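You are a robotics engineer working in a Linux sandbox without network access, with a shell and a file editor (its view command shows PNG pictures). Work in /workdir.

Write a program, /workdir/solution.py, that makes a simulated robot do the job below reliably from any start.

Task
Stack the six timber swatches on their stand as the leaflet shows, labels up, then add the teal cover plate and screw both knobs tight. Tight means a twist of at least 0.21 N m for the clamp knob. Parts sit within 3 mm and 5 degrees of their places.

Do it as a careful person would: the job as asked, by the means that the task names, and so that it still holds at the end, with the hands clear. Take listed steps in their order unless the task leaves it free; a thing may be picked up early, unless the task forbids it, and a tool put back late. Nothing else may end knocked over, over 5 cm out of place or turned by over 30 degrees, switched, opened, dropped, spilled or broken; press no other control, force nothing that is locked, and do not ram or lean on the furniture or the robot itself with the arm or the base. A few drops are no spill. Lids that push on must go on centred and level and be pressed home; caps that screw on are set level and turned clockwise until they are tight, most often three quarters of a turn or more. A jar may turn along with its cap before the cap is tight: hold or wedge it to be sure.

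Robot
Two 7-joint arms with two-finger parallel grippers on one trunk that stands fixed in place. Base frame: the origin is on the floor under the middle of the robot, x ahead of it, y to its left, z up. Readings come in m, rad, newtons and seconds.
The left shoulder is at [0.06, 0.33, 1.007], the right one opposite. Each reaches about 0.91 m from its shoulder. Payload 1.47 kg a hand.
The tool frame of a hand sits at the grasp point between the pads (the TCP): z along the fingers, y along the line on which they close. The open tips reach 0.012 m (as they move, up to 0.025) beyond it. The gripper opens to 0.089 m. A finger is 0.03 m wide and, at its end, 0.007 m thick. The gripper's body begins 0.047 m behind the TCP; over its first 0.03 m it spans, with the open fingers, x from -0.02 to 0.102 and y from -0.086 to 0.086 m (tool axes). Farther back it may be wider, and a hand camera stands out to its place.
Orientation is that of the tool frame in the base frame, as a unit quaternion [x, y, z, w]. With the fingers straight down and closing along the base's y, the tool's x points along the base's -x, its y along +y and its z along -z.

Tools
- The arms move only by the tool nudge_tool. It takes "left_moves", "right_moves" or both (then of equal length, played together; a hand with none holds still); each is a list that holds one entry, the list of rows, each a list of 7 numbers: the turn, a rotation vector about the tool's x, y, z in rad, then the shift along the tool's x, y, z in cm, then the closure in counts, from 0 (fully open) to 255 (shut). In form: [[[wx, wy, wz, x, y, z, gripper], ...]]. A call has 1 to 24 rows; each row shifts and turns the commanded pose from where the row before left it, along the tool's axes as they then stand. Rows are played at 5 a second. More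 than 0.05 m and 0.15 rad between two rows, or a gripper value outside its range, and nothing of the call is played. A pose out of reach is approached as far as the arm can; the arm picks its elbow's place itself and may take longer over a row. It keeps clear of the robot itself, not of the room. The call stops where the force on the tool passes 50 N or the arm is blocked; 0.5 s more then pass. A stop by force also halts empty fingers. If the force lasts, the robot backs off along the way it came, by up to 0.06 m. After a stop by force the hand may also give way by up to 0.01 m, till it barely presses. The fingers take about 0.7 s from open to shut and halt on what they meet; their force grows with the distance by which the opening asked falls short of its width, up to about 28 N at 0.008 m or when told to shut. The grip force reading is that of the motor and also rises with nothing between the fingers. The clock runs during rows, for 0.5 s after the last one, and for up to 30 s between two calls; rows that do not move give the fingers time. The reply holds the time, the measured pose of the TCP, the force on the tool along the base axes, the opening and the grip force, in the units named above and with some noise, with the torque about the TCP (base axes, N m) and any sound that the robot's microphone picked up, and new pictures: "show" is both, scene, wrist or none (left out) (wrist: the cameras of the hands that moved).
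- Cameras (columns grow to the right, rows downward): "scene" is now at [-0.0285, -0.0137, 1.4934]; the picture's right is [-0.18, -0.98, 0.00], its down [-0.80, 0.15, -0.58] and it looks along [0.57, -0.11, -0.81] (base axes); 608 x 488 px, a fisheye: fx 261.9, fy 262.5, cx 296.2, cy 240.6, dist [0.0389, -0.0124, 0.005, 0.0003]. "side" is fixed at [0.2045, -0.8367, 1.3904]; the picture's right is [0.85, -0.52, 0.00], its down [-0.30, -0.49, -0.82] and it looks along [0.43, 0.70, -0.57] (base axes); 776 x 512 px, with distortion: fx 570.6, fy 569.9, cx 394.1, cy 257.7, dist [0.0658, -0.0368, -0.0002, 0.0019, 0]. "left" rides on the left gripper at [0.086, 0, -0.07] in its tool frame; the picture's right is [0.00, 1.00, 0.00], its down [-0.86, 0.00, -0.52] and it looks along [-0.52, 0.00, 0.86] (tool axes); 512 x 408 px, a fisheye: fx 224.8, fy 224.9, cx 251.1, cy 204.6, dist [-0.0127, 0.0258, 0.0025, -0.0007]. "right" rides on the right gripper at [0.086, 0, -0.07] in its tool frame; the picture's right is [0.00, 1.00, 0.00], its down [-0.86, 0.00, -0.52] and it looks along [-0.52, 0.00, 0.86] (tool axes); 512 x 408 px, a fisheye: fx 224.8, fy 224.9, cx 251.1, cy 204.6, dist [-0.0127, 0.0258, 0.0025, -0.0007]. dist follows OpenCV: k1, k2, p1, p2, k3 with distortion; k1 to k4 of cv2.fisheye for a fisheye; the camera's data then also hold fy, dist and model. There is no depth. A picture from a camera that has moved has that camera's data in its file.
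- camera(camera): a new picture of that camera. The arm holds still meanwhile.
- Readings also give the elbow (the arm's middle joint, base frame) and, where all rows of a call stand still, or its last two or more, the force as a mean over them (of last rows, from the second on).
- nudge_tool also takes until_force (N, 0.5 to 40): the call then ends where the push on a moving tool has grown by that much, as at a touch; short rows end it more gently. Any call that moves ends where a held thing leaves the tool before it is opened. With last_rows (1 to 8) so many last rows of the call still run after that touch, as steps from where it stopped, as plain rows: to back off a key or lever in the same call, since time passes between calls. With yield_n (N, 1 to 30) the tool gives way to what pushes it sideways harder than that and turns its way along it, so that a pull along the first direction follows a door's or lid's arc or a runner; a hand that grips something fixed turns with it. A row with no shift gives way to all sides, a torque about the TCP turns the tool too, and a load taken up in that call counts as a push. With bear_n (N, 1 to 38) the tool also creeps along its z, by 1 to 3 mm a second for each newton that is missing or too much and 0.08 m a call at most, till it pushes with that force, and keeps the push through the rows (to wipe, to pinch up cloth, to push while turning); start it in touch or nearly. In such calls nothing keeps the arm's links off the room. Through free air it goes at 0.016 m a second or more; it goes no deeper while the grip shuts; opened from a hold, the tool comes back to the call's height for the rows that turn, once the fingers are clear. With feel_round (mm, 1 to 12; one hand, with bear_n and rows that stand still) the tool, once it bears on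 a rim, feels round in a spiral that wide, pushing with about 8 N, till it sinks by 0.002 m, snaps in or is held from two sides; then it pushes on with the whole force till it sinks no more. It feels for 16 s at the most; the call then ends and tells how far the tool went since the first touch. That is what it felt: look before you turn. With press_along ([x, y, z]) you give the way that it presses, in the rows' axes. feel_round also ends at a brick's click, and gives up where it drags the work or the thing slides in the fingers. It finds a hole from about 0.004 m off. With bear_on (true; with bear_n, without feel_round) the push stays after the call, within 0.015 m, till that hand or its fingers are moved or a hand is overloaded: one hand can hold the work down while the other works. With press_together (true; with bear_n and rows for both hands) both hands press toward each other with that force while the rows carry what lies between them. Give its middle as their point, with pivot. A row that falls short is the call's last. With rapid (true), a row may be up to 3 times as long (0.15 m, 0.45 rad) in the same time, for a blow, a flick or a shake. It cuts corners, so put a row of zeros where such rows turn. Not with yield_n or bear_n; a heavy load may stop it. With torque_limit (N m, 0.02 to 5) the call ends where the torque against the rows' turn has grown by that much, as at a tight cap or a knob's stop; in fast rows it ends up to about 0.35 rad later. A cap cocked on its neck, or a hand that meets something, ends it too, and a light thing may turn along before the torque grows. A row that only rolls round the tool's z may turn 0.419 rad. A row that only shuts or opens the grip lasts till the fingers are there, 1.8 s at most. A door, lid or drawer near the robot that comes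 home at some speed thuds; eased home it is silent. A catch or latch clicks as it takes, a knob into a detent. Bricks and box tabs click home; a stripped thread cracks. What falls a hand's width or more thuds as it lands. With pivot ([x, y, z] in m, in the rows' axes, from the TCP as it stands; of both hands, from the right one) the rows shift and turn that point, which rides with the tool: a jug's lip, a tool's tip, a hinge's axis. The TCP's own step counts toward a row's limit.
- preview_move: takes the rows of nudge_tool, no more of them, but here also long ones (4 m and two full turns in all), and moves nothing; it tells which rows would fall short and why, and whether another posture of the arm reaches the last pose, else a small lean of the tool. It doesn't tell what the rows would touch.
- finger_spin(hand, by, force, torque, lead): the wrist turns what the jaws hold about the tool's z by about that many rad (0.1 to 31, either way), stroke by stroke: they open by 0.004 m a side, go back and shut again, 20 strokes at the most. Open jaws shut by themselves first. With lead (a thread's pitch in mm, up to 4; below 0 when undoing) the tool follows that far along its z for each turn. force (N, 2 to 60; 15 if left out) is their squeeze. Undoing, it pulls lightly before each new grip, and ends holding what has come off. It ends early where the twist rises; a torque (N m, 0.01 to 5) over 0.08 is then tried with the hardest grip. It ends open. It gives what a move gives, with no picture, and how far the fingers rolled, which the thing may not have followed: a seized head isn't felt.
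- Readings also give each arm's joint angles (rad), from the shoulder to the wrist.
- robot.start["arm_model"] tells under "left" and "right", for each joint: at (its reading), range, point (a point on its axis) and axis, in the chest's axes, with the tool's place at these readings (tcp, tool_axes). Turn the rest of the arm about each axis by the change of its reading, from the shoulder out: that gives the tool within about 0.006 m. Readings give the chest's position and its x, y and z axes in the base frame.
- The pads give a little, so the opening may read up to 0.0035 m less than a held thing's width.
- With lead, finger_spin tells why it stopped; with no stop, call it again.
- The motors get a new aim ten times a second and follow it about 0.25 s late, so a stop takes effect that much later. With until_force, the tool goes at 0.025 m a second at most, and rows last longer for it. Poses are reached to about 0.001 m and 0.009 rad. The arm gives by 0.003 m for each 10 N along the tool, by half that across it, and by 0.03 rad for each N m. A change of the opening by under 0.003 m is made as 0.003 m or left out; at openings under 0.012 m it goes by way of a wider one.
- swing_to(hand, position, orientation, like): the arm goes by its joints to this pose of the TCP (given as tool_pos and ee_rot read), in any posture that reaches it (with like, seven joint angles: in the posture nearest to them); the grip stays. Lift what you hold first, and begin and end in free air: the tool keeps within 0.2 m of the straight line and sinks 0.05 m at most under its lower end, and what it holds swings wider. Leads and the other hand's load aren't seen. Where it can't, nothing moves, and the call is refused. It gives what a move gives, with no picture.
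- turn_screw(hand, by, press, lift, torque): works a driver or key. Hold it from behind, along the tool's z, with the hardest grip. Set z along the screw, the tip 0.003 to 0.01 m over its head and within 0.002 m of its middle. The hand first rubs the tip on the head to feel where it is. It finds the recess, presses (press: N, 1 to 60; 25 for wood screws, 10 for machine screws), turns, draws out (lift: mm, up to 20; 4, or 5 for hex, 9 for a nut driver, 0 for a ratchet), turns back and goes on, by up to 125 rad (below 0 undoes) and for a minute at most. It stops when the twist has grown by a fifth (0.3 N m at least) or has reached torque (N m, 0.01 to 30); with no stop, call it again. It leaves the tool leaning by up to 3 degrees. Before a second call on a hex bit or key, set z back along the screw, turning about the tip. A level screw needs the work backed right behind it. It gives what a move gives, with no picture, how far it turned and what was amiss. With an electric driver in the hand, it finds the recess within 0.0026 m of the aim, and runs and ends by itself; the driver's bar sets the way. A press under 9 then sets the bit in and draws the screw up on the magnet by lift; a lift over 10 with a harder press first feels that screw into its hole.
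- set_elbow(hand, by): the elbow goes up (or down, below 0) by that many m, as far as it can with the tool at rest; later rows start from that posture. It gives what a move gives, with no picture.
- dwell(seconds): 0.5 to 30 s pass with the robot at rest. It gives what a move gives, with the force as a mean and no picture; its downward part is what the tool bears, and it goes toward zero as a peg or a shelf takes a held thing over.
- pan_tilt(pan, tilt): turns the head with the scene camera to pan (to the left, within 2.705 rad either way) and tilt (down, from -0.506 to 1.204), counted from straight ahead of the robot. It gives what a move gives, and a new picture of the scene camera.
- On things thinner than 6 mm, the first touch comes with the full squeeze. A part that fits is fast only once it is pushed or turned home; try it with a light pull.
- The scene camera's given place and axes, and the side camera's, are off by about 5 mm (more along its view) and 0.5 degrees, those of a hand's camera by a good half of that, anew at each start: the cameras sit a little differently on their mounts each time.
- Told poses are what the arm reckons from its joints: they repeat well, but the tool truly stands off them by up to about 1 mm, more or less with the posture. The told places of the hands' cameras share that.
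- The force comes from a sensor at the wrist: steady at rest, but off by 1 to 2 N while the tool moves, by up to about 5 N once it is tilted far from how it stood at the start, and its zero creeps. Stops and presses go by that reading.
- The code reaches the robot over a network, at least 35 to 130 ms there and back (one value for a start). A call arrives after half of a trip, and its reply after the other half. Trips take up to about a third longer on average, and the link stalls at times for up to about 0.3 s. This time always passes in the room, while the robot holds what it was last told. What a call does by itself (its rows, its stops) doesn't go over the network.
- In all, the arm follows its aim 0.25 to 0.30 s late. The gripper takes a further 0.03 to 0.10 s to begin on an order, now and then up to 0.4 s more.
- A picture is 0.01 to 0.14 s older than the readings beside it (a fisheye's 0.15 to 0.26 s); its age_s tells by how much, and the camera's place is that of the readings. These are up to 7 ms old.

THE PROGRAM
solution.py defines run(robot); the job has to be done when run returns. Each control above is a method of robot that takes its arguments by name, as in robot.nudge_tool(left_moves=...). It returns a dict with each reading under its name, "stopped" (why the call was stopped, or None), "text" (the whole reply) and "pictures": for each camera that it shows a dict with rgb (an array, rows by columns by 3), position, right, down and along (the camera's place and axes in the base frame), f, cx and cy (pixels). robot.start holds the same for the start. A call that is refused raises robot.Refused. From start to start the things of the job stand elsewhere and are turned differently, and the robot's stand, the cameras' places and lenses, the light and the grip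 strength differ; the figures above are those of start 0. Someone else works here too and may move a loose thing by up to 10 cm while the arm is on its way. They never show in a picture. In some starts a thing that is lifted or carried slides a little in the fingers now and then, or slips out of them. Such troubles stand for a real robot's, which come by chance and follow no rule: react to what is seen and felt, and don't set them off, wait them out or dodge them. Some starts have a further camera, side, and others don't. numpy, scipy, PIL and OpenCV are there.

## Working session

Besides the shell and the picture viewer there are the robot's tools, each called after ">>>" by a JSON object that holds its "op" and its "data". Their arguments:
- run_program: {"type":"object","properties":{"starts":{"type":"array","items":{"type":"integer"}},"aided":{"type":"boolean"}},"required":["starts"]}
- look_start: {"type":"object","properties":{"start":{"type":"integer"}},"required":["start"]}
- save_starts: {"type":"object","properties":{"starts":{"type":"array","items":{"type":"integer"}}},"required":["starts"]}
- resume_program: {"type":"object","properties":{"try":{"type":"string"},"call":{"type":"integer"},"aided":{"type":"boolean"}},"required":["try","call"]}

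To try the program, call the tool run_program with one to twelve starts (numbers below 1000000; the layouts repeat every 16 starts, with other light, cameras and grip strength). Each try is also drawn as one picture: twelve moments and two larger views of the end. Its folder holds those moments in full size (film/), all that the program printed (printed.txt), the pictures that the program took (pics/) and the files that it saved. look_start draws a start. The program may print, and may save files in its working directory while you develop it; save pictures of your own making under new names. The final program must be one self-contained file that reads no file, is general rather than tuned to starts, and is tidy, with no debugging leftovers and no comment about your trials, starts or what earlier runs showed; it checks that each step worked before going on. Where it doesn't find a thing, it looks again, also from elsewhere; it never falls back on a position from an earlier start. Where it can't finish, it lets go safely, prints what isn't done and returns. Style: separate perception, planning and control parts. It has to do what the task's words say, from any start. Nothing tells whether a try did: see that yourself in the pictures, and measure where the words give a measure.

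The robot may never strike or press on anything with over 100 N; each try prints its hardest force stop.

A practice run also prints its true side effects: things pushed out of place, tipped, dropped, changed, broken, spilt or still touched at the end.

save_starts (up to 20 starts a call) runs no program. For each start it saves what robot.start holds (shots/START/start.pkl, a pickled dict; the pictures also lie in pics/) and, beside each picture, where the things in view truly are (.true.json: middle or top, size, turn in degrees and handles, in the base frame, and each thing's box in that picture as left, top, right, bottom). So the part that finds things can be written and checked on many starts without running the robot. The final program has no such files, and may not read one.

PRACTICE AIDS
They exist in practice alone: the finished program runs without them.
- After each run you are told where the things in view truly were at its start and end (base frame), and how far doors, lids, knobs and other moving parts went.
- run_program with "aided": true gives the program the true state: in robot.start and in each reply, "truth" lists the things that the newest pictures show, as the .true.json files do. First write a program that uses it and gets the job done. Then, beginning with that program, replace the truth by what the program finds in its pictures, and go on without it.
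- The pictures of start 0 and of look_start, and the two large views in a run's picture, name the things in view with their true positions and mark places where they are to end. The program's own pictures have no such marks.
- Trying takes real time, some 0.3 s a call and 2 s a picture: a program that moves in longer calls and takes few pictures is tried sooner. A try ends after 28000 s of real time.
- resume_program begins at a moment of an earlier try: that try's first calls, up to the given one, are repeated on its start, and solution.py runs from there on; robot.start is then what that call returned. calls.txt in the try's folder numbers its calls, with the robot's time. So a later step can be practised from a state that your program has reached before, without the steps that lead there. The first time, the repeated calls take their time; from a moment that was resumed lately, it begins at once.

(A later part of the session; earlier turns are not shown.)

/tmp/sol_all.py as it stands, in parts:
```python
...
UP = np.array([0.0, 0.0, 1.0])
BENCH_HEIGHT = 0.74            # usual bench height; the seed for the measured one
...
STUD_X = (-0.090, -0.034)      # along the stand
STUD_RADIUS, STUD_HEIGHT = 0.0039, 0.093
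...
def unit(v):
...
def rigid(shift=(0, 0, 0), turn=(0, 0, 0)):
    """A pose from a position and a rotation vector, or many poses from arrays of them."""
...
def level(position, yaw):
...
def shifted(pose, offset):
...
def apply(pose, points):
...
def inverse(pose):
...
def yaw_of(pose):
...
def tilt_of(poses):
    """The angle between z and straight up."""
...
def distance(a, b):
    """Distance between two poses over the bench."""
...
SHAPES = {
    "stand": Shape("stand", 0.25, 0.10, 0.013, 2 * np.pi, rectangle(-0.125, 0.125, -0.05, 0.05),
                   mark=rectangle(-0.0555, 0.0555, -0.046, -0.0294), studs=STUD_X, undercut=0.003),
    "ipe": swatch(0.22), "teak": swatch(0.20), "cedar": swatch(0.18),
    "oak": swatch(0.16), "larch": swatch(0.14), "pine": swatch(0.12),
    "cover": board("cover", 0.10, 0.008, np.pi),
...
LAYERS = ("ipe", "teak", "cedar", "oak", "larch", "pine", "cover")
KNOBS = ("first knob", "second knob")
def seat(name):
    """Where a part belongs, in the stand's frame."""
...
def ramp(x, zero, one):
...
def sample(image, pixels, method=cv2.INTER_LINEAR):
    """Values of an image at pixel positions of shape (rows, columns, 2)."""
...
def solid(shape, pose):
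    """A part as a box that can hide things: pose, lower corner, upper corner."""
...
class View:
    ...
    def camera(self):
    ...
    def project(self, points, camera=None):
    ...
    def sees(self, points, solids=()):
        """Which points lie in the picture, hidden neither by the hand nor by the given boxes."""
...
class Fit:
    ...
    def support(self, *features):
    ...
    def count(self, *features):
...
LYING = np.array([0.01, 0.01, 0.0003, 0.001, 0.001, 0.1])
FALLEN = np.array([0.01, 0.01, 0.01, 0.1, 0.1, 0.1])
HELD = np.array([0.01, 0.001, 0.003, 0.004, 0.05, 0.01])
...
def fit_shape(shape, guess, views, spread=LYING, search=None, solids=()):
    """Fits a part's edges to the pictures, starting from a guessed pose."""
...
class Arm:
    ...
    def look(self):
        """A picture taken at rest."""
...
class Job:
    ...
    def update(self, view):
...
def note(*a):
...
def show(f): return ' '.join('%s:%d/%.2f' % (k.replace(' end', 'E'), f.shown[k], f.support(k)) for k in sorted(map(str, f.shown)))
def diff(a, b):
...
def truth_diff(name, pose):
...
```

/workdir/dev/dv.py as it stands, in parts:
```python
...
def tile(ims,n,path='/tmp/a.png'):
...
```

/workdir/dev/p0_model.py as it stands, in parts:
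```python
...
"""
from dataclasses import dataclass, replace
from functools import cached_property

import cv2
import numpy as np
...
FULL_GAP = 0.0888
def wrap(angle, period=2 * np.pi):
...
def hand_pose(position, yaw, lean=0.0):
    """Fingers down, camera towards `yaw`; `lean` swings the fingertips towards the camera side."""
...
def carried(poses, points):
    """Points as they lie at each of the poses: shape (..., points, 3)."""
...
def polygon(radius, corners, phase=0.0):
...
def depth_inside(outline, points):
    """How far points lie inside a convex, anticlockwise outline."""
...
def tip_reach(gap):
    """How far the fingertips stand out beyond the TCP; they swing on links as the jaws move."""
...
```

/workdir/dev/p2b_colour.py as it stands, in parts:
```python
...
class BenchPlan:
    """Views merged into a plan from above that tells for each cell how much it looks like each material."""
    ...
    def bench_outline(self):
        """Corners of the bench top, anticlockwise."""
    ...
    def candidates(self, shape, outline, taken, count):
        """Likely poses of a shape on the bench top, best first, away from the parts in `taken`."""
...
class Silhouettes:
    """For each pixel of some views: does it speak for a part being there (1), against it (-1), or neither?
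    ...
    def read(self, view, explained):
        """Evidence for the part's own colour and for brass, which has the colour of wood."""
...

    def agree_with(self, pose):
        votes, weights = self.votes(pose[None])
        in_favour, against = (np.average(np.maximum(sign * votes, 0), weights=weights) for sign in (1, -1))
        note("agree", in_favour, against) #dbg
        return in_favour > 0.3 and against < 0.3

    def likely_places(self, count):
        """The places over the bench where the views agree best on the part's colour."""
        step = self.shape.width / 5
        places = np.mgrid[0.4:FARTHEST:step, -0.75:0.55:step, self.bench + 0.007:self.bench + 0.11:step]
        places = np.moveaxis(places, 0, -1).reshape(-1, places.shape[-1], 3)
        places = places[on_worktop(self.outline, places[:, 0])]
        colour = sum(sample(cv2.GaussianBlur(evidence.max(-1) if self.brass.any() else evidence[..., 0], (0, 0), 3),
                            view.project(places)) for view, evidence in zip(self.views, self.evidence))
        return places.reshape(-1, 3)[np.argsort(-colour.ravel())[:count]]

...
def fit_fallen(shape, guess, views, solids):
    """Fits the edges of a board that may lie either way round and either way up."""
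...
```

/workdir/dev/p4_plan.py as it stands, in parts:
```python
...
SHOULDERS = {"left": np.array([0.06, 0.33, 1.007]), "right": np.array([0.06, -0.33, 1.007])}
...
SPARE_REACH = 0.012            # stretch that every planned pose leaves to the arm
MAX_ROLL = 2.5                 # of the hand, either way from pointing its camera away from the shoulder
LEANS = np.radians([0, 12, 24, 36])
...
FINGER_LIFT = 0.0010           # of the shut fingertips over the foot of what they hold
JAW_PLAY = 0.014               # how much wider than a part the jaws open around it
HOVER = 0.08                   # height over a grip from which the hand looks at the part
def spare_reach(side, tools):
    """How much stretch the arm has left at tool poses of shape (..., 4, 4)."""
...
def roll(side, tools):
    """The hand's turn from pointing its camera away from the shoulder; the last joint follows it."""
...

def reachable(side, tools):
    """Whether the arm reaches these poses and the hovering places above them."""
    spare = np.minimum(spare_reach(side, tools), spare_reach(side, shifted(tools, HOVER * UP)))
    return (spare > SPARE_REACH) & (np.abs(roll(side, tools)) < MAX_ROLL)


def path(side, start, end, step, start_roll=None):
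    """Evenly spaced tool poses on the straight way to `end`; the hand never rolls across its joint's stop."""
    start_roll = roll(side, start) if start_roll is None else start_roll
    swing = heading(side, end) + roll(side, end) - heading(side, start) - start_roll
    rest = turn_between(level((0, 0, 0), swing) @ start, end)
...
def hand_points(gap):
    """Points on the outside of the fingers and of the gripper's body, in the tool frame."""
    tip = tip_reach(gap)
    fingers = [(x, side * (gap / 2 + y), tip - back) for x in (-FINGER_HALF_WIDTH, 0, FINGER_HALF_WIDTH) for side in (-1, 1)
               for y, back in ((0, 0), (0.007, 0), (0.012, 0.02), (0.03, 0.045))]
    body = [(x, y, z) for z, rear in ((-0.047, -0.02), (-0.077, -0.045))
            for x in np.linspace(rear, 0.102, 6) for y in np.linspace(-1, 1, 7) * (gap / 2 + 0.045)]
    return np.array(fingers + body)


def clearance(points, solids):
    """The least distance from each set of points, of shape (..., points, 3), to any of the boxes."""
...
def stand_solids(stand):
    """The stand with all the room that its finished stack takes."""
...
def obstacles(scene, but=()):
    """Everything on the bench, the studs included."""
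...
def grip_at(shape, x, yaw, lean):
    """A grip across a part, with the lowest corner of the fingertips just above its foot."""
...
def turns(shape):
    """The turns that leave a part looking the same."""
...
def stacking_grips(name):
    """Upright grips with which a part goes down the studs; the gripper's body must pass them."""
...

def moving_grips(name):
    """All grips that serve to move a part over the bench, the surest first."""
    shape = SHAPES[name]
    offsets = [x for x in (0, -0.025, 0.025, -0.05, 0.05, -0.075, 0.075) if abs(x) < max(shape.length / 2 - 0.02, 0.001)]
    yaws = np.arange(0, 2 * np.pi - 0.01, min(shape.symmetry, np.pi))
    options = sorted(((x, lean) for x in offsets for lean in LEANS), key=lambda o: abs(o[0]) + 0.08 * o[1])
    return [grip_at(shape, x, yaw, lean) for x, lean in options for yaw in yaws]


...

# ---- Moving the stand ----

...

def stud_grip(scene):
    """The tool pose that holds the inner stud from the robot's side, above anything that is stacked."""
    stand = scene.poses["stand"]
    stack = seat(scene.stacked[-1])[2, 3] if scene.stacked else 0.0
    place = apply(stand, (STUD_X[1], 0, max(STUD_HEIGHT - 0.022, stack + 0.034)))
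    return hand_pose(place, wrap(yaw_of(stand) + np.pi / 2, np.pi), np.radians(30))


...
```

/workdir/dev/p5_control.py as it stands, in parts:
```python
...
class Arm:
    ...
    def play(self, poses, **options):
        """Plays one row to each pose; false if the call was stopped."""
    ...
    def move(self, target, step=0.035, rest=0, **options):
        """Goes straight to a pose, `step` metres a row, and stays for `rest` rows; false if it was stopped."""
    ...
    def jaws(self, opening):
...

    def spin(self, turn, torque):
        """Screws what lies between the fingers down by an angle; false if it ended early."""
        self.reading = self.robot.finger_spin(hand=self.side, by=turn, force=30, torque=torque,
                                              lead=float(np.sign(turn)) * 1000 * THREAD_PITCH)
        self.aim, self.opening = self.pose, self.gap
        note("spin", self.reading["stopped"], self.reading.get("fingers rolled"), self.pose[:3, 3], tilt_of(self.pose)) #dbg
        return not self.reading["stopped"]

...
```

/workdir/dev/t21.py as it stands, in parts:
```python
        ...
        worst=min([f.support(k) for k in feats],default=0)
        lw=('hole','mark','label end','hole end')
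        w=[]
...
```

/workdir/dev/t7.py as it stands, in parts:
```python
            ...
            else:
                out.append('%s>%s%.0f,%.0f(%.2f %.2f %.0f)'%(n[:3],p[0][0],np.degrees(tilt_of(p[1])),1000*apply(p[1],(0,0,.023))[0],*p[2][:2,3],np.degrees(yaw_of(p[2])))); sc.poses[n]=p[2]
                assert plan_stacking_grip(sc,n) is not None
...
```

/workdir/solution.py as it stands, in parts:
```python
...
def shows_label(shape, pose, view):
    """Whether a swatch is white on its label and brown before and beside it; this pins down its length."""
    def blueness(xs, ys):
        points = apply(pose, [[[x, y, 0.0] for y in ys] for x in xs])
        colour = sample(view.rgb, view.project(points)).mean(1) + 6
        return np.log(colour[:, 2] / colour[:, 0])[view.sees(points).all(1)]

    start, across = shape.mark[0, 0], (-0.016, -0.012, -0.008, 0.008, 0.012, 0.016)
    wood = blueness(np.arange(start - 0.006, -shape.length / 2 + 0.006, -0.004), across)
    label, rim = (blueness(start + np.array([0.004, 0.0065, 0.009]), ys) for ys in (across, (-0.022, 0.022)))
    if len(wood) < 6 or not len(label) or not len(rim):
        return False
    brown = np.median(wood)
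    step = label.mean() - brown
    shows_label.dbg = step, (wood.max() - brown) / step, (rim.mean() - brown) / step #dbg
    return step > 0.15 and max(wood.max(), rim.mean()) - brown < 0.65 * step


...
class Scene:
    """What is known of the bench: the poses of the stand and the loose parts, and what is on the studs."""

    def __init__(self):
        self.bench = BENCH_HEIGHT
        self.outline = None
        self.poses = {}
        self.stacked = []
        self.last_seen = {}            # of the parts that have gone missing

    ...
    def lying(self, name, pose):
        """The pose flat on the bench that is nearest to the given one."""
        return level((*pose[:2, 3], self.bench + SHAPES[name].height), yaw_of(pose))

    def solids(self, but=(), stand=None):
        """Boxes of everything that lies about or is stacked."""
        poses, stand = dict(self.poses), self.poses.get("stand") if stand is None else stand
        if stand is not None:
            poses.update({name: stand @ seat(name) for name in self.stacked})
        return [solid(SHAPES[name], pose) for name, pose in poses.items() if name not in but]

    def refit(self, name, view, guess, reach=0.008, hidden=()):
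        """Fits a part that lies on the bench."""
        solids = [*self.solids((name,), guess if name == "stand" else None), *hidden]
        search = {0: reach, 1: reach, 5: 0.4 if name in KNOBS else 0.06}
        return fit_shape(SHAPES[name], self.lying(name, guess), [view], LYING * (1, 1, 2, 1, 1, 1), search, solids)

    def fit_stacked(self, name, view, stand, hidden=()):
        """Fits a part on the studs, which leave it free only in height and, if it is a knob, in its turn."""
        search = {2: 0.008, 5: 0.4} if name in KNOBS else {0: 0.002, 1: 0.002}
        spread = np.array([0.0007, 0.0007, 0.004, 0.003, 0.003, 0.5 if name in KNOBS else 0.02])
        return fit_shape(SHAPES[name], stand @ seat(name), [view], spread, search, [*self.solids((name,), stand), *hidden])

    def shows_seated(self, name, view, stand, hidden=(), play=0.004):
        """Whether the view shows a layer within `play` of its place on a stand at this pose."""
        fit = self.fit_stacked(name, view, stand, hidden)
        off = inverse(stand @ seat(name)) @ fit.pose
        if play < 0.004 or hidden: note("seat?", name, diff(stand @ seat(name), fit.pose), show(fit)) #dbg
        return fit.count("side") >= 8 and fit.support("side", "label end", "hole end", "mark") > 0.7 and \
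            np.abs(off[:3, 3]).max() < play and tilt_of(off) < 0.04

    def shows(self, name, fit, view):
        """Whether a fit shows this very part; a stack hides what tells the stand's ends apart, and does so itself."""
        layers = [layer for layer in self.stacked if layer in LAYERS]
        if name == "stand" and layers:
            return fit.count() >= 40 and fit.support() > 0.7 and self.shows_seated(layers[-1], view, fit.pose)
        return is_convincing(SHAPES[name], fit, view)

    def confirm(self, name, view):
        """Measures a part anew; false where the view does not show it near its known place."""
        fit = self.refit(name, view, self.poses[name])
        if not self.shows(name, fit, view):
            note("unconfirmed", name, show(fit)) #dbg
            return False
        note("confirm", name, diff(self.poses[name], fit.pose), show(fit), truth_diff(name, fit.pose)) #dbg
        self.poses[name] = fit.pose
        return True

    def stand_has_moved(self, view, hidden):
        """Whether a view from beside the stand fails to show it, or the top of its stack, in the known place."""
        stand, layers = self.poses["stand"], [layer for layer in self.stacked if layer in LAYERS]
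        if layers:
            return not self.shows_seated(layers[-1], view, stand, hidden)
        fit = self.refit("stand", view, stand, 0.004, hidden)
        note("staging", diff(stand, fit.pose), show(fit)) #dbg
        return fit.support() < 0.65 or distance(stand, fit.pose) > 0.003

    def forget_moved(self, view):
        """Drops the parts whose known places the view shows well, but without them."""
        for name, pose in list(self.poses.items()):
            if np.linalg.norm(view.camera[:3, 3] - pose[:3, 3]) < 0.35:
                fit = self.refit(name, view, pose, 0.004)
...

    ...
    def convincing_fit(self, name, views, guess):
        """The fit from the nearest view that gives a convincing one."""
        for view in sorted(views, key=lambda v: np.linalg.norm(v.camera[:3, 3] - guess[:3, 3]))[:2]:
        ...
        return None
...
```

```bash
cd /workdir/dev; cat > p3_find.py <<'EOF'
# ---- Telling whether a fit shows the part ----

LENGTHWISE = ("hole", "mark", "label end", "hole end")     # the features that pin a board down along its length


def shows_label(shape, pose, view):
    """Whether a swatch is white on its label and brown before and beside it; this pins down its length."""
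    def blueness(xs, ys):
        points = apply(pose, [[[x, y, 0.0] for y in ys] for x in xs])
        colour = sample(view.rgb, view.project(points)).mean(1) + 6
        return np.log(colour[:, 2] / colour[:, 0])[view.sees(points).all(1)]

    start, across = shape.mark[0, 0], (-0.016, -0.012, -0.008, 0.008, 0.012, 0.016)
    wood = blueness(np.arange(start - 0.006, -shape.length / 2 + 0.006, -0.004), across)
    label, rim = (blueness(start + np.array([0.004, 0.0065, 0.009]), ys) for ys in (across, (-0.022, 0.022)))
    if len(wood) < 6 or not len(label) or not len(rim):
        return False
    brown = np.median(wood)
    step = label.mean() - brown
    return step > 0.15 and max(wood.max(), rim.mean()) - brown < 0.65 * step


def is_convincing(shape, fit, view):
    """Whether a fit shows this very part, face up: its outline, its holes or studs and, on a swatch, its length."""
    if fit.count() < 20 or fit.support() < 0.65:
        return False
    if shape.kind == "stand":
        return fit.count("stud", "mark") >= 8 and fit.support("stud", "mark") > 0.55
    if shape.kind == "knob":
        return fit.count("side") >= 8 and fit.support("side") > 0.7 and fit.support("hole") > 0.5
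    if fit.count("hole") < 24 or fit.support("hole") < 0.68:
        return False
    return shape.kind == "cover" or (fit.count("mark") >= 5 and fit.support("mark") > 0.5
                                     and shows_label(shape, fit.pose, view))


def is_plausible(shape, fit):
    """A milder test, for a known part that the fingers hide or shade."""
    return fit.support() > 0.55 and (shape.kind == "knob" or fit.support(*LENGTHWISE) > 0.55)


def fit_held(shape, guess, view):
    """Fits a part between the jaws, where it can only have slid or pivoted along the pads."""
    near, wide = (fit_shape(shape, guess, [view], HELD, {0: along, 2: 0.004, 4: pitch})
                  for along, pitch in ((0.006, 0.06), (0.016, 0.2)))
    fit = wide if wide.support() > near.support() + 0.05 else near
    held = inverse(view.tool) @ fit.pose
    x, y = unit(held[:3, 0] * (1, 0, 1)), np.sign(held[1, 1]) * np.array([0, 1, 0])
    held[:3] = np.column_stack([x, y, np.cross(x, y), held[:3, 3] * (1, 0, 1)])
    return replace(fit, pose=view.tool @ held)


# ---- The scene ----

class Scene:
    """What is known of the bench: the poses of the stand and the loose parts, and what is on the studs."""

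    def __init__(self):
        self.bench = BENCH_HEIGHT
        self.outline = None
        self.poses = {}
        self.fallen = set()            # those among them that do not simply lie face up on the bench
        self.stacked = []
        self.last_seen = {}            # of the parts that have gone missing

    def missing(self):
        return [name for name in SHAPES if name not in self.poses and name not in self.stacked]

    def next_part(self):
        return next((name for name in LAYERS + KNOBS if name not in self.stacked), None)

    def uppermost_fallen(self):
        return max(sorted(self.fallen), key=lambda name: apply(self.poses[name], SHAPES[name].middle)[2])

    def take(self, name):
        """Strikes a part off the bench and returns its pose, if that was known."""
        self.fallen.discard(name)
        return self.poses.pop(name, None)

    def lose(self, name, guess=None):
        known = self.take(name)
        self.last_seen[name] = known if guess is None else guess
        if name in self.stacked:
            self.stacked.remove(name)

    def lying(self, name, pose):
        """The pose flat on the bench that is nearest to the given one."""
        return level((*pose[:2, 3], self.bench + SHAPES[name].height), yaw_of(pose))

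    def place_of(self, name):
        return self.poses["stand"] @ seat(name)

    def on_studs(self, name, pose):
        """Whether the part whose turn it is has the studs through its holes, at any height."""
        if name != self.next_part() or "stand" not in self.poses or tilt_of(pose) > 0.25:
            return False
        holes = apply(inverse(self.poses["stand"]) @ pose, [(x, 0, -SHAPES[name].height / 2) for x in SHAPES[name].holes])
        return all(np.hypot(np.abs(x - np.array(STUD_X)).min(), y) < 0.003 and z < STUD_HEIGHT for x, y, z in holes)

    def solids(self, but=(), stand=None):
        """Boxes of everything that lies about or is stacked."""
        poses, stand = dict(self.poses), self.poses.get("stand") if stand is None else stand
        if stand is not None:
            poses.update({name: stand @ seat(name) for name in self.stacked})
        return [solid(SHAPES[name], pose) for name, pose in poses.items() if name not in but]

    def studs(self):
        """A box round both studs, if it is known where they are."""
        low, high = np.array([STUD_X[0] - 0.005, -0.005, 0]), np.array([STUD_X[1] + 0.005, 0.005, STUD_HEIGHT])
        return [(self.poses["stand"], low, high)] if "stand" in self.poses else []

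    # -- Parts that lie flat --

    def refit(self, name, view, guess, reach=0.008, hidden=()):
        """Fits a part that lies on the bench."""
        solids = [*self.solids((name,), guess if name == "stand" else None), *hidden]
        search = {0: reach, 1: reach, 5: 0.4 if name in KNOBS else 0.06}
        return fit_shape(SHAPES[name], self.lying(name, guess), [view], LYING * (1, 1, 2, 1, 1, 1), search, solids)

    def shows(self, name, fit, view):
        """Whether a fit shows this very part; a stack hides what tells the stand's ends apart, and does so itself."""
        layers = [layer for layer in self.stacked if layer in LAYERS]
        if name == "stand" and layers:
            return fit.count() >= 40 and fit.support() > 0.7 and self.shows_seated(layers[-1], view, fit.pose)
        return is_convincing(SHAPES[name], fit, view) and not (name in LAYERS and self.is_propped_up(name, fit, view))

    def is_propped_up(self, name, fit, view):
        """Whether a board fits clearly better when it is allowed to tilt or to lie higher."""
        if fit.support() > 0.92:
            return False
        free = fit_shape(SHAPES[name], fit.pose, [view], FALLEN, None, self.solids((name,)))
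        return free.support() > fit.support() + 0.08 and (tilt_of(free.pose) > 0.05 or (free.pose - fit.pose)[2, 3] > 0.004)

    def confirm(self, name, view):
        """Measures a part anew; false where the view does not show it near its known place."""
        if name in self.fallen:
            pose, middle = self.borne_out(name, self.poses[name], [view]), SHAPES[name].middle
            return pose is not None and np.linalg.norm(apply(pose, middle) - apply(self.poses[name], middle)) < 0.006
        fit = self.refit(name, view, self.poses[name])
        if not self.shows(name, fit, view):
            note("unconfirmed", name, show(fit)) #dbg
            return False
        note("confirm", name, diff(self.poses[name], fit.pose), show(fit), truth_diff(name, fit.pose)) #dbg
        self.poses[name] = fit.pose
        return True

    def is_still_there(self, name, view):
        """Whether a view from just above a part shows it where it was."""
        if name in self.fallen:
            return True
        fit = self.refit(name, view, self.poses[name], 0.004)
        note("still", name, diff(self.poses[name], fit.pose), "%.2f %.2f" % (fit.support(), fit.support(*LENGTHWISE))) #dbg
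        return is_plausible(SHAPES[name], fit) and distance(fit.pose, self.poses[name]) < 0.004

    def forget_moved(self, view):
        """Drops the parts whose known places the view shows well, but without them."""
        for name, pose in list(self.poses.items()):
            if name not in self.fallen and np.linalg.norm(view.camera[:3, 3] - pose[:3, 3]) < 0.35:
                fit = self.refit(name, view, pose, 0.004)
                if fit.count() >= (24 if name in KNOBS else 50) and fit.support() < 0.5:
                    note("forget", name, show(fit)) #dbg
                    self.lose(name)

    def find_missing(self, views, but=None):
        """Searches the views for missing parts that lie flat and enters them; true if there are any."""
        plan, missing = BenchPlan(views, self.bench + 0.011), self.missing()
        if self.outline is None:
            self.outline = plan.bench_outline()
        for name in (name for name in missing if name != but):
            shape = SHAPES[name]
            taken = [(SHAPES[other], pose) for other, pose in self.poses.items()]
            fits = [self.convincing_fit(name, views, level((*place, self.bench + shape.height), yaw + end))
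                    for place, yaw in plan.candidates(shape, self.outline, taken, 4)
                    for end in ((0, np.pi) if shape.symmetry > np.pi else (0,))]
            if any(fits):
                self.poses[name] = max(filter(None, fits), key=Fit.support).pose
                note("found", name, self.poses[name][:3, 3], truth_diff(name, self.poses[name])) #dbg
        return self.missing() != missing

    def convincing_fit(self, name, views, guess):
        """The fit from the nearest view that gives a convincing one."""
        for view in sorted(views, key=lambda v: np.linalg.norm(v.camera[:3, 3] - guess[:3, 3]))[:2]:
            fit = self.refit(name, view, guess, 0.015)
            if self.shows(name, fit, view):
                return fit
        return None

    # -- Parts on the studs --

    def fit_stacked(self, name, view, stand, hidden=()):
        """Fits a part on the studs, which leave it free only in height and, if it is a knob, in its turn."""
        search = {2: 0.008, 5: 0.4} if name in KNOBS else {0: 0.002, 1: 0.002}
        spread = np.array([0.0007, 0.0007, 0.004, 0.003, 0.003, 0.5 if name in KNOBS else 0.02])
        return fit_shape(SHAPES[name], stand @ seat(name), [view], spread, search, [*self.solids((name,), stand), *hidden])

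    def shows_seated(self, name, view, stand, hidden=(), play=0.004):
        """Whether the view shows a layer within `play` of its place on a stand at this pose."""
        fit = self.fit_stacked(name, view, stand, hidden)
        off = inverse(stand @ seat(name)) @ fit.pose
        if play < 0.004 or hidden: note("seat?", name, diff(stand @ seat(name), fit.pose), show(fit)) #dbg
        return fit.count("side") >= 8 and fit.support("side", "label end", "hole end", "mark") > 0.7 and \
            np.abs(off[:3, 3]).max() < play and tilt_of(off) < 0.04

    def knob_on_stud(self, name, view):
        """The pose of a knob that the view shows on its stud, or None."""
        fit, place = self.fit_stacked(name, view, self.poses["stand"]), self.place_of(name)
        note("knob", name, diff(place, fit.pose), show(fit)) #dbg
        shown = fit.count("side") >= 20 and fit.support("side") > 0.55 and fit.support("hole") > 0.55
        return fit.pose if shown and distance(fit.pose, place) < 0.003 and fit.pose[2, 3] > place[2, 3] - 0.003 else None

    def stand_has_moved(self, view, hidden):
        """Whether a view from beside the stand fails to show it, or the top of its stack, in the known place."""
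        stand, layers = self.poses["stand"], [layer for layer in self.stacked if layer in LAYERS]
        if layers:
            return not self.shows_seated(layers[-1], view, stand, hidden)
        fit = self.refit("stand", view, stand, 0.004, hidden)
        note("staging", diff(stand, fit.pose), show(fit)) #dbg
        return fit.support() < 0.65 or distance(stand, fit.pose) > 0.003

    # -- Parts that have fallen --

    def silhouettes(self, name, views):
        """What the views say of a part, once all else that is known is taken into account."""
        explained = {kind: self.solids([name, *(other for other in SHAPES if SHAPES[other].kind != kind)])
                     for kind in ("stand", "swatch", "cover", "knob")}
        explained["knob"] += self.studs()
        if "stand" in self.poses:
            mark = np.pad(SHAPES["stand"].mark, ((0, 0), (0, 1)))
            explained["cover"].append((self.poses["stand"], mark.min(0) - 0.002, mark.max(0) + 0.002))
        return Silhouettes(SHAPES[name], views, self.bench, self.outline, explained)

    def borne_out(self, name, guess, views):
        """The pose of a fallen part near the guess, if the views bear one out."""
        if name in KNOBS:
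            return guess if self.silhouettes(name, views).agreement(guess) > 0.25 else None
        fit = fit_fallen(SHAPES[name], guess, views, self.solids((name,)))
        note("fallen fit", name, diff(guess, fit.pose), show(fit)) #dbg
        return fit.pose if fit.support() > 0.75 and fit.count(*LENGTHWISE) >= 15 and fit.support(*LENGTHWISE) > 0.65 else None

    def find_on_studs(self, name, views):
        """The pose of the part whose turn it is, if it has slid down the studs or hangs on them."""
        if name != self.next_part() or "stand" not in self.poses:
            return None
        if name in KNOBS:
            return next((pose for view in views if (pose := self.knob_on_stud(name, view)) is not None), None)
        heights = np.arange(0, STUD_HEIGHT + 0.006 - seat(name)[2, 3], 0.01)
        fits = [fit_shape(SHAPES[name], shifted(self.place_of(name), height * UP), views, FALLEN, {2: 0.006, 4: 0.15},
                          self.solids()) for height in heights]
        best = max(fits, key=Fit.support)
        note("on studs?", name, diff(self.place_of(name), best.pose), show(best)) #dbg
        whole = best.support() > 0.75 and best.support("mark", "label end") > 0.6
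        return best.pose if whole and self.on_studs(name, best.pose) else None

    def find_fallen(self, name, views):
        """Searches the views for a part in any pose. Enters it where they show it closely; else notes where to look."""
        pose = self.find_on_studs(name, views)
        if pose is not None and (name in KNOBS or (pose - self.place_of(name))[2, 3] < 0.0025):
            self.stacked.append(name)
            return True
        if pose is None:
            guess = self.last_seen[name] = self.silhouettes(name, views).search()
            close = [view for view in views if np.linalg.norm(view.camera[:3, 3] - guess[:3, 3]) < 0.29]
            note("guess", name, guess[:3, 3], np.degrees(tilt_of(guess)), len(close)) #dbg
            pose = self.borne_out(name, guess, close) if len(close) >= 2 else None
        if pose is not None:
            self.poses[name] = pose
            self.fallen.add(name)
            note("found fallen", name, pose[:3, 3], np.degrees(tilt_of(pose)), truth_diff(name, rigid(apply(pose, SHAPES[name].middle)))) #dbg
        return pose is not None


EOF
python - <<'EOF'
import re
p='/workdir/dev/p2b_colour.py'; s=open(p).read()
a=s.index('    def agree_with'); b=s.index('    def likely_places')
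s=s[:a]+'''    def agreement(self, pose):
        votes, weights = self.votes(pose[None])
        note("agreement", np.average(votes, weights=weights)) #dbg
        return np.average(votes, weights=weights)

'''+s[b:]
open(p,'w').write(s)
EOF
tail -5 p2b_colour.py | cat -A | cut -c1-80
```

```text
            pose = fit.pose$
        fits.append(fit)$
    return max(fits, key=lambda fit: sum(fit.matched.values()) - 0.5 * fit.count
$
$
```

```bash
cd /workdir/dev; python - <<'EOF'
p='/workdir/dev/p4_plan.py'; s=open(p).read()
def rep(a,b):
    global s
    assert s.count(a)==1,(s.count(a),a); s=s.replace(a,b)
rep('''def reachable(side, tools):
    """Whether the arm reaches these poses and the hovering places above them."""
    spare = np.minimum(spare_reach(side, tools), spare_reach(side, shifted(tools, HOVER * UP)))
    return (spare > SPARE_REACH) & (np.abs(roll(side, tools)) < MAX_ROLL)
''','''def reachable(side, tools):
    """Whether the arm reaches these poses and the hovering places above them; a hand that leans far rolls little."""
    spare = np.minimum(spare_reach(side, tools), spare_reach(side, shifted(tools, HOVER * UP)))
    return (spare > SPARE_REACH) & (np.abs(roll(side, tools)) < np.where(tools[..., 2, 2] < -0.75, MAX_ROLL, 1.0))


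def above(tool, height):
    """The place from which a grip is approached: as nearly over it as the plane of the pads allows."""
    return shifted(tool, height * unit(UP - tool[2, 1] * tool[:3, 1]))
''')
rep('''    """Points on the outside of the fingers and of the gripper's body, in the tool frame."""''','''    """Points on the outside of the fingers, the gripper's body and the wrist, in the tool frame."""''')
rep('''    return np.array(fingers + body)
''','''    wrist = [(x, y, z) for z in (-0.14, -0.25) for x, y in polygon(0.052, 8)]
    return np.array(fingers + body + wrist)
''')
a=s.index('def moving_grips'); b=s.index('# ---- Moving the stand')
s=s[:a]+'''def span(shape, grip):
    """How wide a part is between the jaws."""
    return np.ptp(shape.rims @ grip[:3, 1])


def grip_offsets(shape):
    return [x for x in (0, -0.025, 0.025, -0.05, 0.05, -0.075, 0.075) if abs(x) < max(shape.length / 2 - 0.02, 0.001)]


def moving_grips(name):
    """All grips that serve to move a part that lies flat, the surest first."""
    shape = SHAPES[name]
    yaws = np.arange(0, 2 * np.pi - 0.01, min(shape.symmetry, np.pi))
    options = sorted(product(grip_offsets(shape), LEANS), key=lambda o: abs(o[0]) + 0.08 * o[1])
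    return [grip_at(shape, x, yaw, lean) for x, lean in options for yaw in yaws]


def rescuing_grips(name, pose, bench):
    """Grips on two faces of a part in any pose. First come those that can set it down most nearly level."""
    shape, options = SHAPES[name], []
    if name in KNOBS:
        axes, points = np.pad(polygon(1.0, 8), ((0, 0), (0, 1))), [(0, 0, 0), (0, 0, 0.005)]
    else:
        axes, points = np.vstack([np.eye(3)[1:], -np.eye(3)[1:]]), [(x, 0, 0) for x in grip_offsets(shape)]
    for axis in (axis for axis in axes if abs(pose[2, :3] @ axis) < 0.72):
        down = unit(axis * (pose[2, :3] @ axis) - pose[2, :3])
        facing = np.eye(4)
        facing[:3, :3] = np.column_stack([np.cross(axis, down), axis, down])
        width = span(shape, facing)
        hand = np.vstack([hand_points(width + JAW_PLAY), hand_points(width + 0.005)])
        for point, lean, depth in product(points, np.radians(np.arange(-20, 51, 10)), (0.005, 0.002, -0.001)):
            grip = shifted(facing, shape.middle + point) @ rigid(turn=(0, lean, 0)) @ rigid((0, 0, depth - tip_reach(width)))
            if apply(pose @ grip, hand)[:, 2].min() > bench + 0.001 and clearance(apply(grip, hand), [solid(shape, np.eye(4))]) > 0:
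                slant = abs(np.arcsin(grip[0, 2])) * (name in LAYERS)
                cost = 3 * tilt_of(resting_pose(shape, grip)) + slant + 10 * abs(point[0]) - 60 * depth - 60 * point[2]
                options.append((cost, grip))
    return [grip for _, grip in sorted(options, key=lambda option: option[0])]


def grip_room(side, width, tools, solids):
    """Free room at each tool pose around a hand that is open for this width; nothing where the arm does not reach."""
    return reachable(side, tools) * clearance(carried(tools, hand_points(width + JAW_PLAY)), solids)


def plan_stacking_grip(scene, name):
    """The grip with which the right hand can take a part straight to the studs, if there is one."""
    grips = np.array(stacking_grips(name))
    tools = scene.poses[name] @ grips
    room = grip_room("right", SHAPES[name].width, tools, obstacles(scene, but=(name,)))
    merit = np.minimum(room, 0.01) - 0.001 * np.abs(roll("right", tools))
    return grips[np.argmax(merit + (room > 0.002))] if room.max() > 0.002 else None


# ---- Moving parts over the bench ----

ATTITUDES = rigid(turn=np.radians(np.mgrid[-120:121:5, -120:121:5, 0:1].reshape(3, -1).T))


def resting_pose(shape, grip):
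    """The most level pose, relative to lying flat, in which a hand with this grip can let a part go just over the bench."""
    sideways, lean = ATTITUDES[:, 2] @ grip[:, 1], np.arctan2(ATTITUDES[:, 2] @ grip[:, 0], -ATTITUDES[:, 2] @ grip[:, 2])
    poses = shifted(ATTITUDES[(np.abs(sideways) < 0.6) & (lean > -0.44) & (lean < 1.58)], shape.middle) @ rigid(-shape.middle)
    foot = carried(poses, shape.rims)[..., 2].min(1)
    hand = carried(poses @ grip, hand_points(span(shape, grip)))[..., 2].min(1) - FINGER_LIFT
    best = np.argmin(tilt_of(poses) + 200 * np.maximum(foot - hand - 0.004, 0))
    return shifted(poses[best], -(shape.height + min(foot[best], hand[best])) * UP)


class FreeSpots:
    """The places on the bench where a part can lie, clear of the given stand poses, for the right hand to take upright."""

    def __init__(self, scene, name, pose, stands):
        shape = self.shape = SHAPES[name]
        self.others = obstacles(scene, but=(name,))
        reserved = self.others + [box for stand in stands for box in stand_solids(stand)]
        swings = np.radians(np.arange(-180, 180, 15)) if name in LAYERS else np.zeros(1)
        grid = np.array([rigid((x, y, 0)) for x in np.arange(0.42, 0.8, 0.0125) for y in np.arange(-0.6, 0.35, 0.0125)])
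        spots = (grid[:, None] @ np.array([level((0, 0, scene.bench + shape.height), yaw_of(pose) + s) for s in swings]))
        spots, swings = spots.reshape(-1, 4, 4), np.tile(swings, len(grid))
        final = spots[:, None] @ np.array(stacking_grips(name))
        keep = spare_reach("right", shifted(final[:, 0], HOVER * UP)) > SPARE_REACH + 0.008
        keep &= depth_inside(scene.outline, carried(spots, np.pad(shape.outline, ((0, 0), (0, 1))))).min(-1) > 0.012
        spots, swings, final = spots[keep], swings[keep], final[keep]
        room = clearance(carried(spots, shape.rims), reserved)
        self.spots, swings, final, room = (values[room > 0.004] for values in (spots, swings, final, room))
        self.room = np.minimum(room, grip_room("right", shape.width, final, reserved).max(-1))
        self.effort = np.linalg.norm(self.spots[:, :2, 3] - pose[:2, 3], axis=1) + 0.04 * np.abs(swings)
        if name != scene.next_part():      # a part that has to wait keeps off the ground that both hands reach
            self.effort += 0.6 * ramp(self.spots[:, 1, 3], -0.12, -0.02)

    def best(self, side, grip, least_room):
        """The pose in which a hand with this grip lets the part go at the roomiest of the near spots, or None."""
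        rest = resting_pose(self.shape, grip)
        for turn in turns(self.shape):
            places = self.spots @ level((0, 0, 0), turn) @ rest
            usable = np.minimum(self.room, grip_room(side, span(self.shape, grip), places @ grip, self.others))
            if np.any(usable > least_room):
                return places[np.argmax(np.minimum(usable, 0.018) - 0.03 * self.effort + (usable > least_room))]
        return None


def plan_move(scene, name, stands):
    """How to bring a part to a free spot: (hand, grip, the pose to let it go in), or None."""
    pose = scene.poses[name]
    free = FreeSpots(scene, name, pose, stands)
    grips = rescuing_grips(name, pose, scene.bench) if name in scene.fallen else moving_grips(name)
    for least_room, grip, side in product((0.005, 0.001), grips, ("right", "left")):
        if grip_room(side, span(SHAPES[name], grip), pose @ grip, free.others) > least_room:
            place = free.best(side, grip, least_room + 0.003)
            if place is not None:
                return side, grip, place
    return None


def plan_slide(scene, name):
    """How to draw a part into the open with the shut fingertips on its top: (hand, tool pose, shift), or None."""
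    shape, pose, others = SHAPES[name], scene.poses[name], obstacles(scene, but=(name,))
    middle = apply(pose, shape.middle)
    flat = scene.lying(name, level(middle, yaw_of(pose)))
    core = shape.rims - 0.004 * np.sign(shape.rims - shape.middle) * (1, 1, 0)
    beside = [box for box in others if clearance(apply(flat, core), [box]) > 0]
    shifts = np.arange(0.01, 0.155, 0.01)[:, None, None] * np.pad(polygon(1.0, 24), ((0, 0), (0, 1)))
    ends = shifted(flat, shifts)
    free = np.minimum.accumulate(clearance(carried(ends, core), beside)) > 0
    free &= (depth_inside(scene.outline, carried(ends, shape.rims)).min(-1) > 0.005) & (np.linalg.norm(shifts, axis=-1) > 0.015)
    shifts, ends = shifts[free], ends[free]
    tools = ends[:, None] @ np.array(moving_grips(name))
    room = np.maximum(*(grip_room(side, shape.width, tools, others).max(1) for side in SHOULDERS))
    room = np.minimum(room, clearance(carried(ends, shape.rims), others) + 0.003)
    top = middle + UP / np.abs(pose[2, :3] / (shape.length, shape.width, shape.height)).max() / 2
    touches = [hand_pose(top, yaw, lean) @ rigid((0, 0, -tip_reach(0.0)))
               for lean in (0.0, 0.45, 0.9) for yaw in (0.0, 0.8, -0.8, 1.6, -1.6)]
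    for shift in sorted(shifts[room > 0.006], key=np.linalg.norm):
        for touch, side in product(touches, ("right", "left")):
            way = shifted(touch, np.linspace(0, 1, 8)[:, None] * shift)
            if reachable(side, way).all() and clearance(carried(way, hand_points(0.0)[:, :]), others).min() > 0:
                return side, touch, shift
    return None


'''+s[b:]
a=s.index('def stud_grip'); 
s=s[:a]+'''ACROSS_STACK = hand_pose((0.018, 0, 0.029), np.pi, np.radians(30)) @ rigid((0, 0, -tip_reach(0.05)))


def stand_grip(scene):
    """The tool pose and opening that take the stand by its inner stud or, once that is covered, across the stack."""
    stand = scene.poses["stand"]
    if len(scene.stacked) > 4:
        return stand @ ACROSS_STACK, FULL_GAP - 0.01
    stack = seat(scene.stacked[-1])[2, 3] if scene.stacked else 0.0
    place = apply(stand, (STUD_X[1], 0, max(STUD_HEIGHT - 0.022, stack + 0.034)))
    return hand_pose(place, wrap(yaw_of(stand) + np.pi / 2, np.pi), np.radians(30)), 0.028


def plan_return(stand, home):
    """The pose nearest to home that the hand can slide the finished stand to."""
    for share in np.linspace(1, 0, 21):
        goal = level(stand[:3, 3] + share * (home[:3, 3] - stand[:3, 3]), yaw_of(home))
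        if spare_reach("right", goal @ ACROSS_STACK) > SPARE_REACH / 2:
            break
    return goal


'''
s=s.replace("hand_points(0.0)[:, :]","hand_points(0.0)")
open(p,'w').write(s)

p='/workdir/dev/p0_model.py'; s=open(p).read()
rep('from functools import cached_property\n','from functools import cached_property\nfrom itertools import product\n')
rep('from dataclasses import','from collections import Counter\nfrom dataclasses import')
open(p,'w').write(s)

p='/workdir/dev/p5_control.py'; s=open(p).read()
rep('''    def spin(self''','''    def drag(self, shift, force):
        """Moves over the bench while bearing down on what the fingertips touch."""
        press = dict(bear_n=force, press_along=(-self.aim[2, :3]).tolist())
        self.play([self.aim] * 3, **press)
        self.aim = self.pose
        self.move(shifted(self.aim, shift), step=0.0065, **press)
        self.aim = self.pose

    def spin(self''')
open(p,'w').write(s)
EOF
```

```text
(no output)
```

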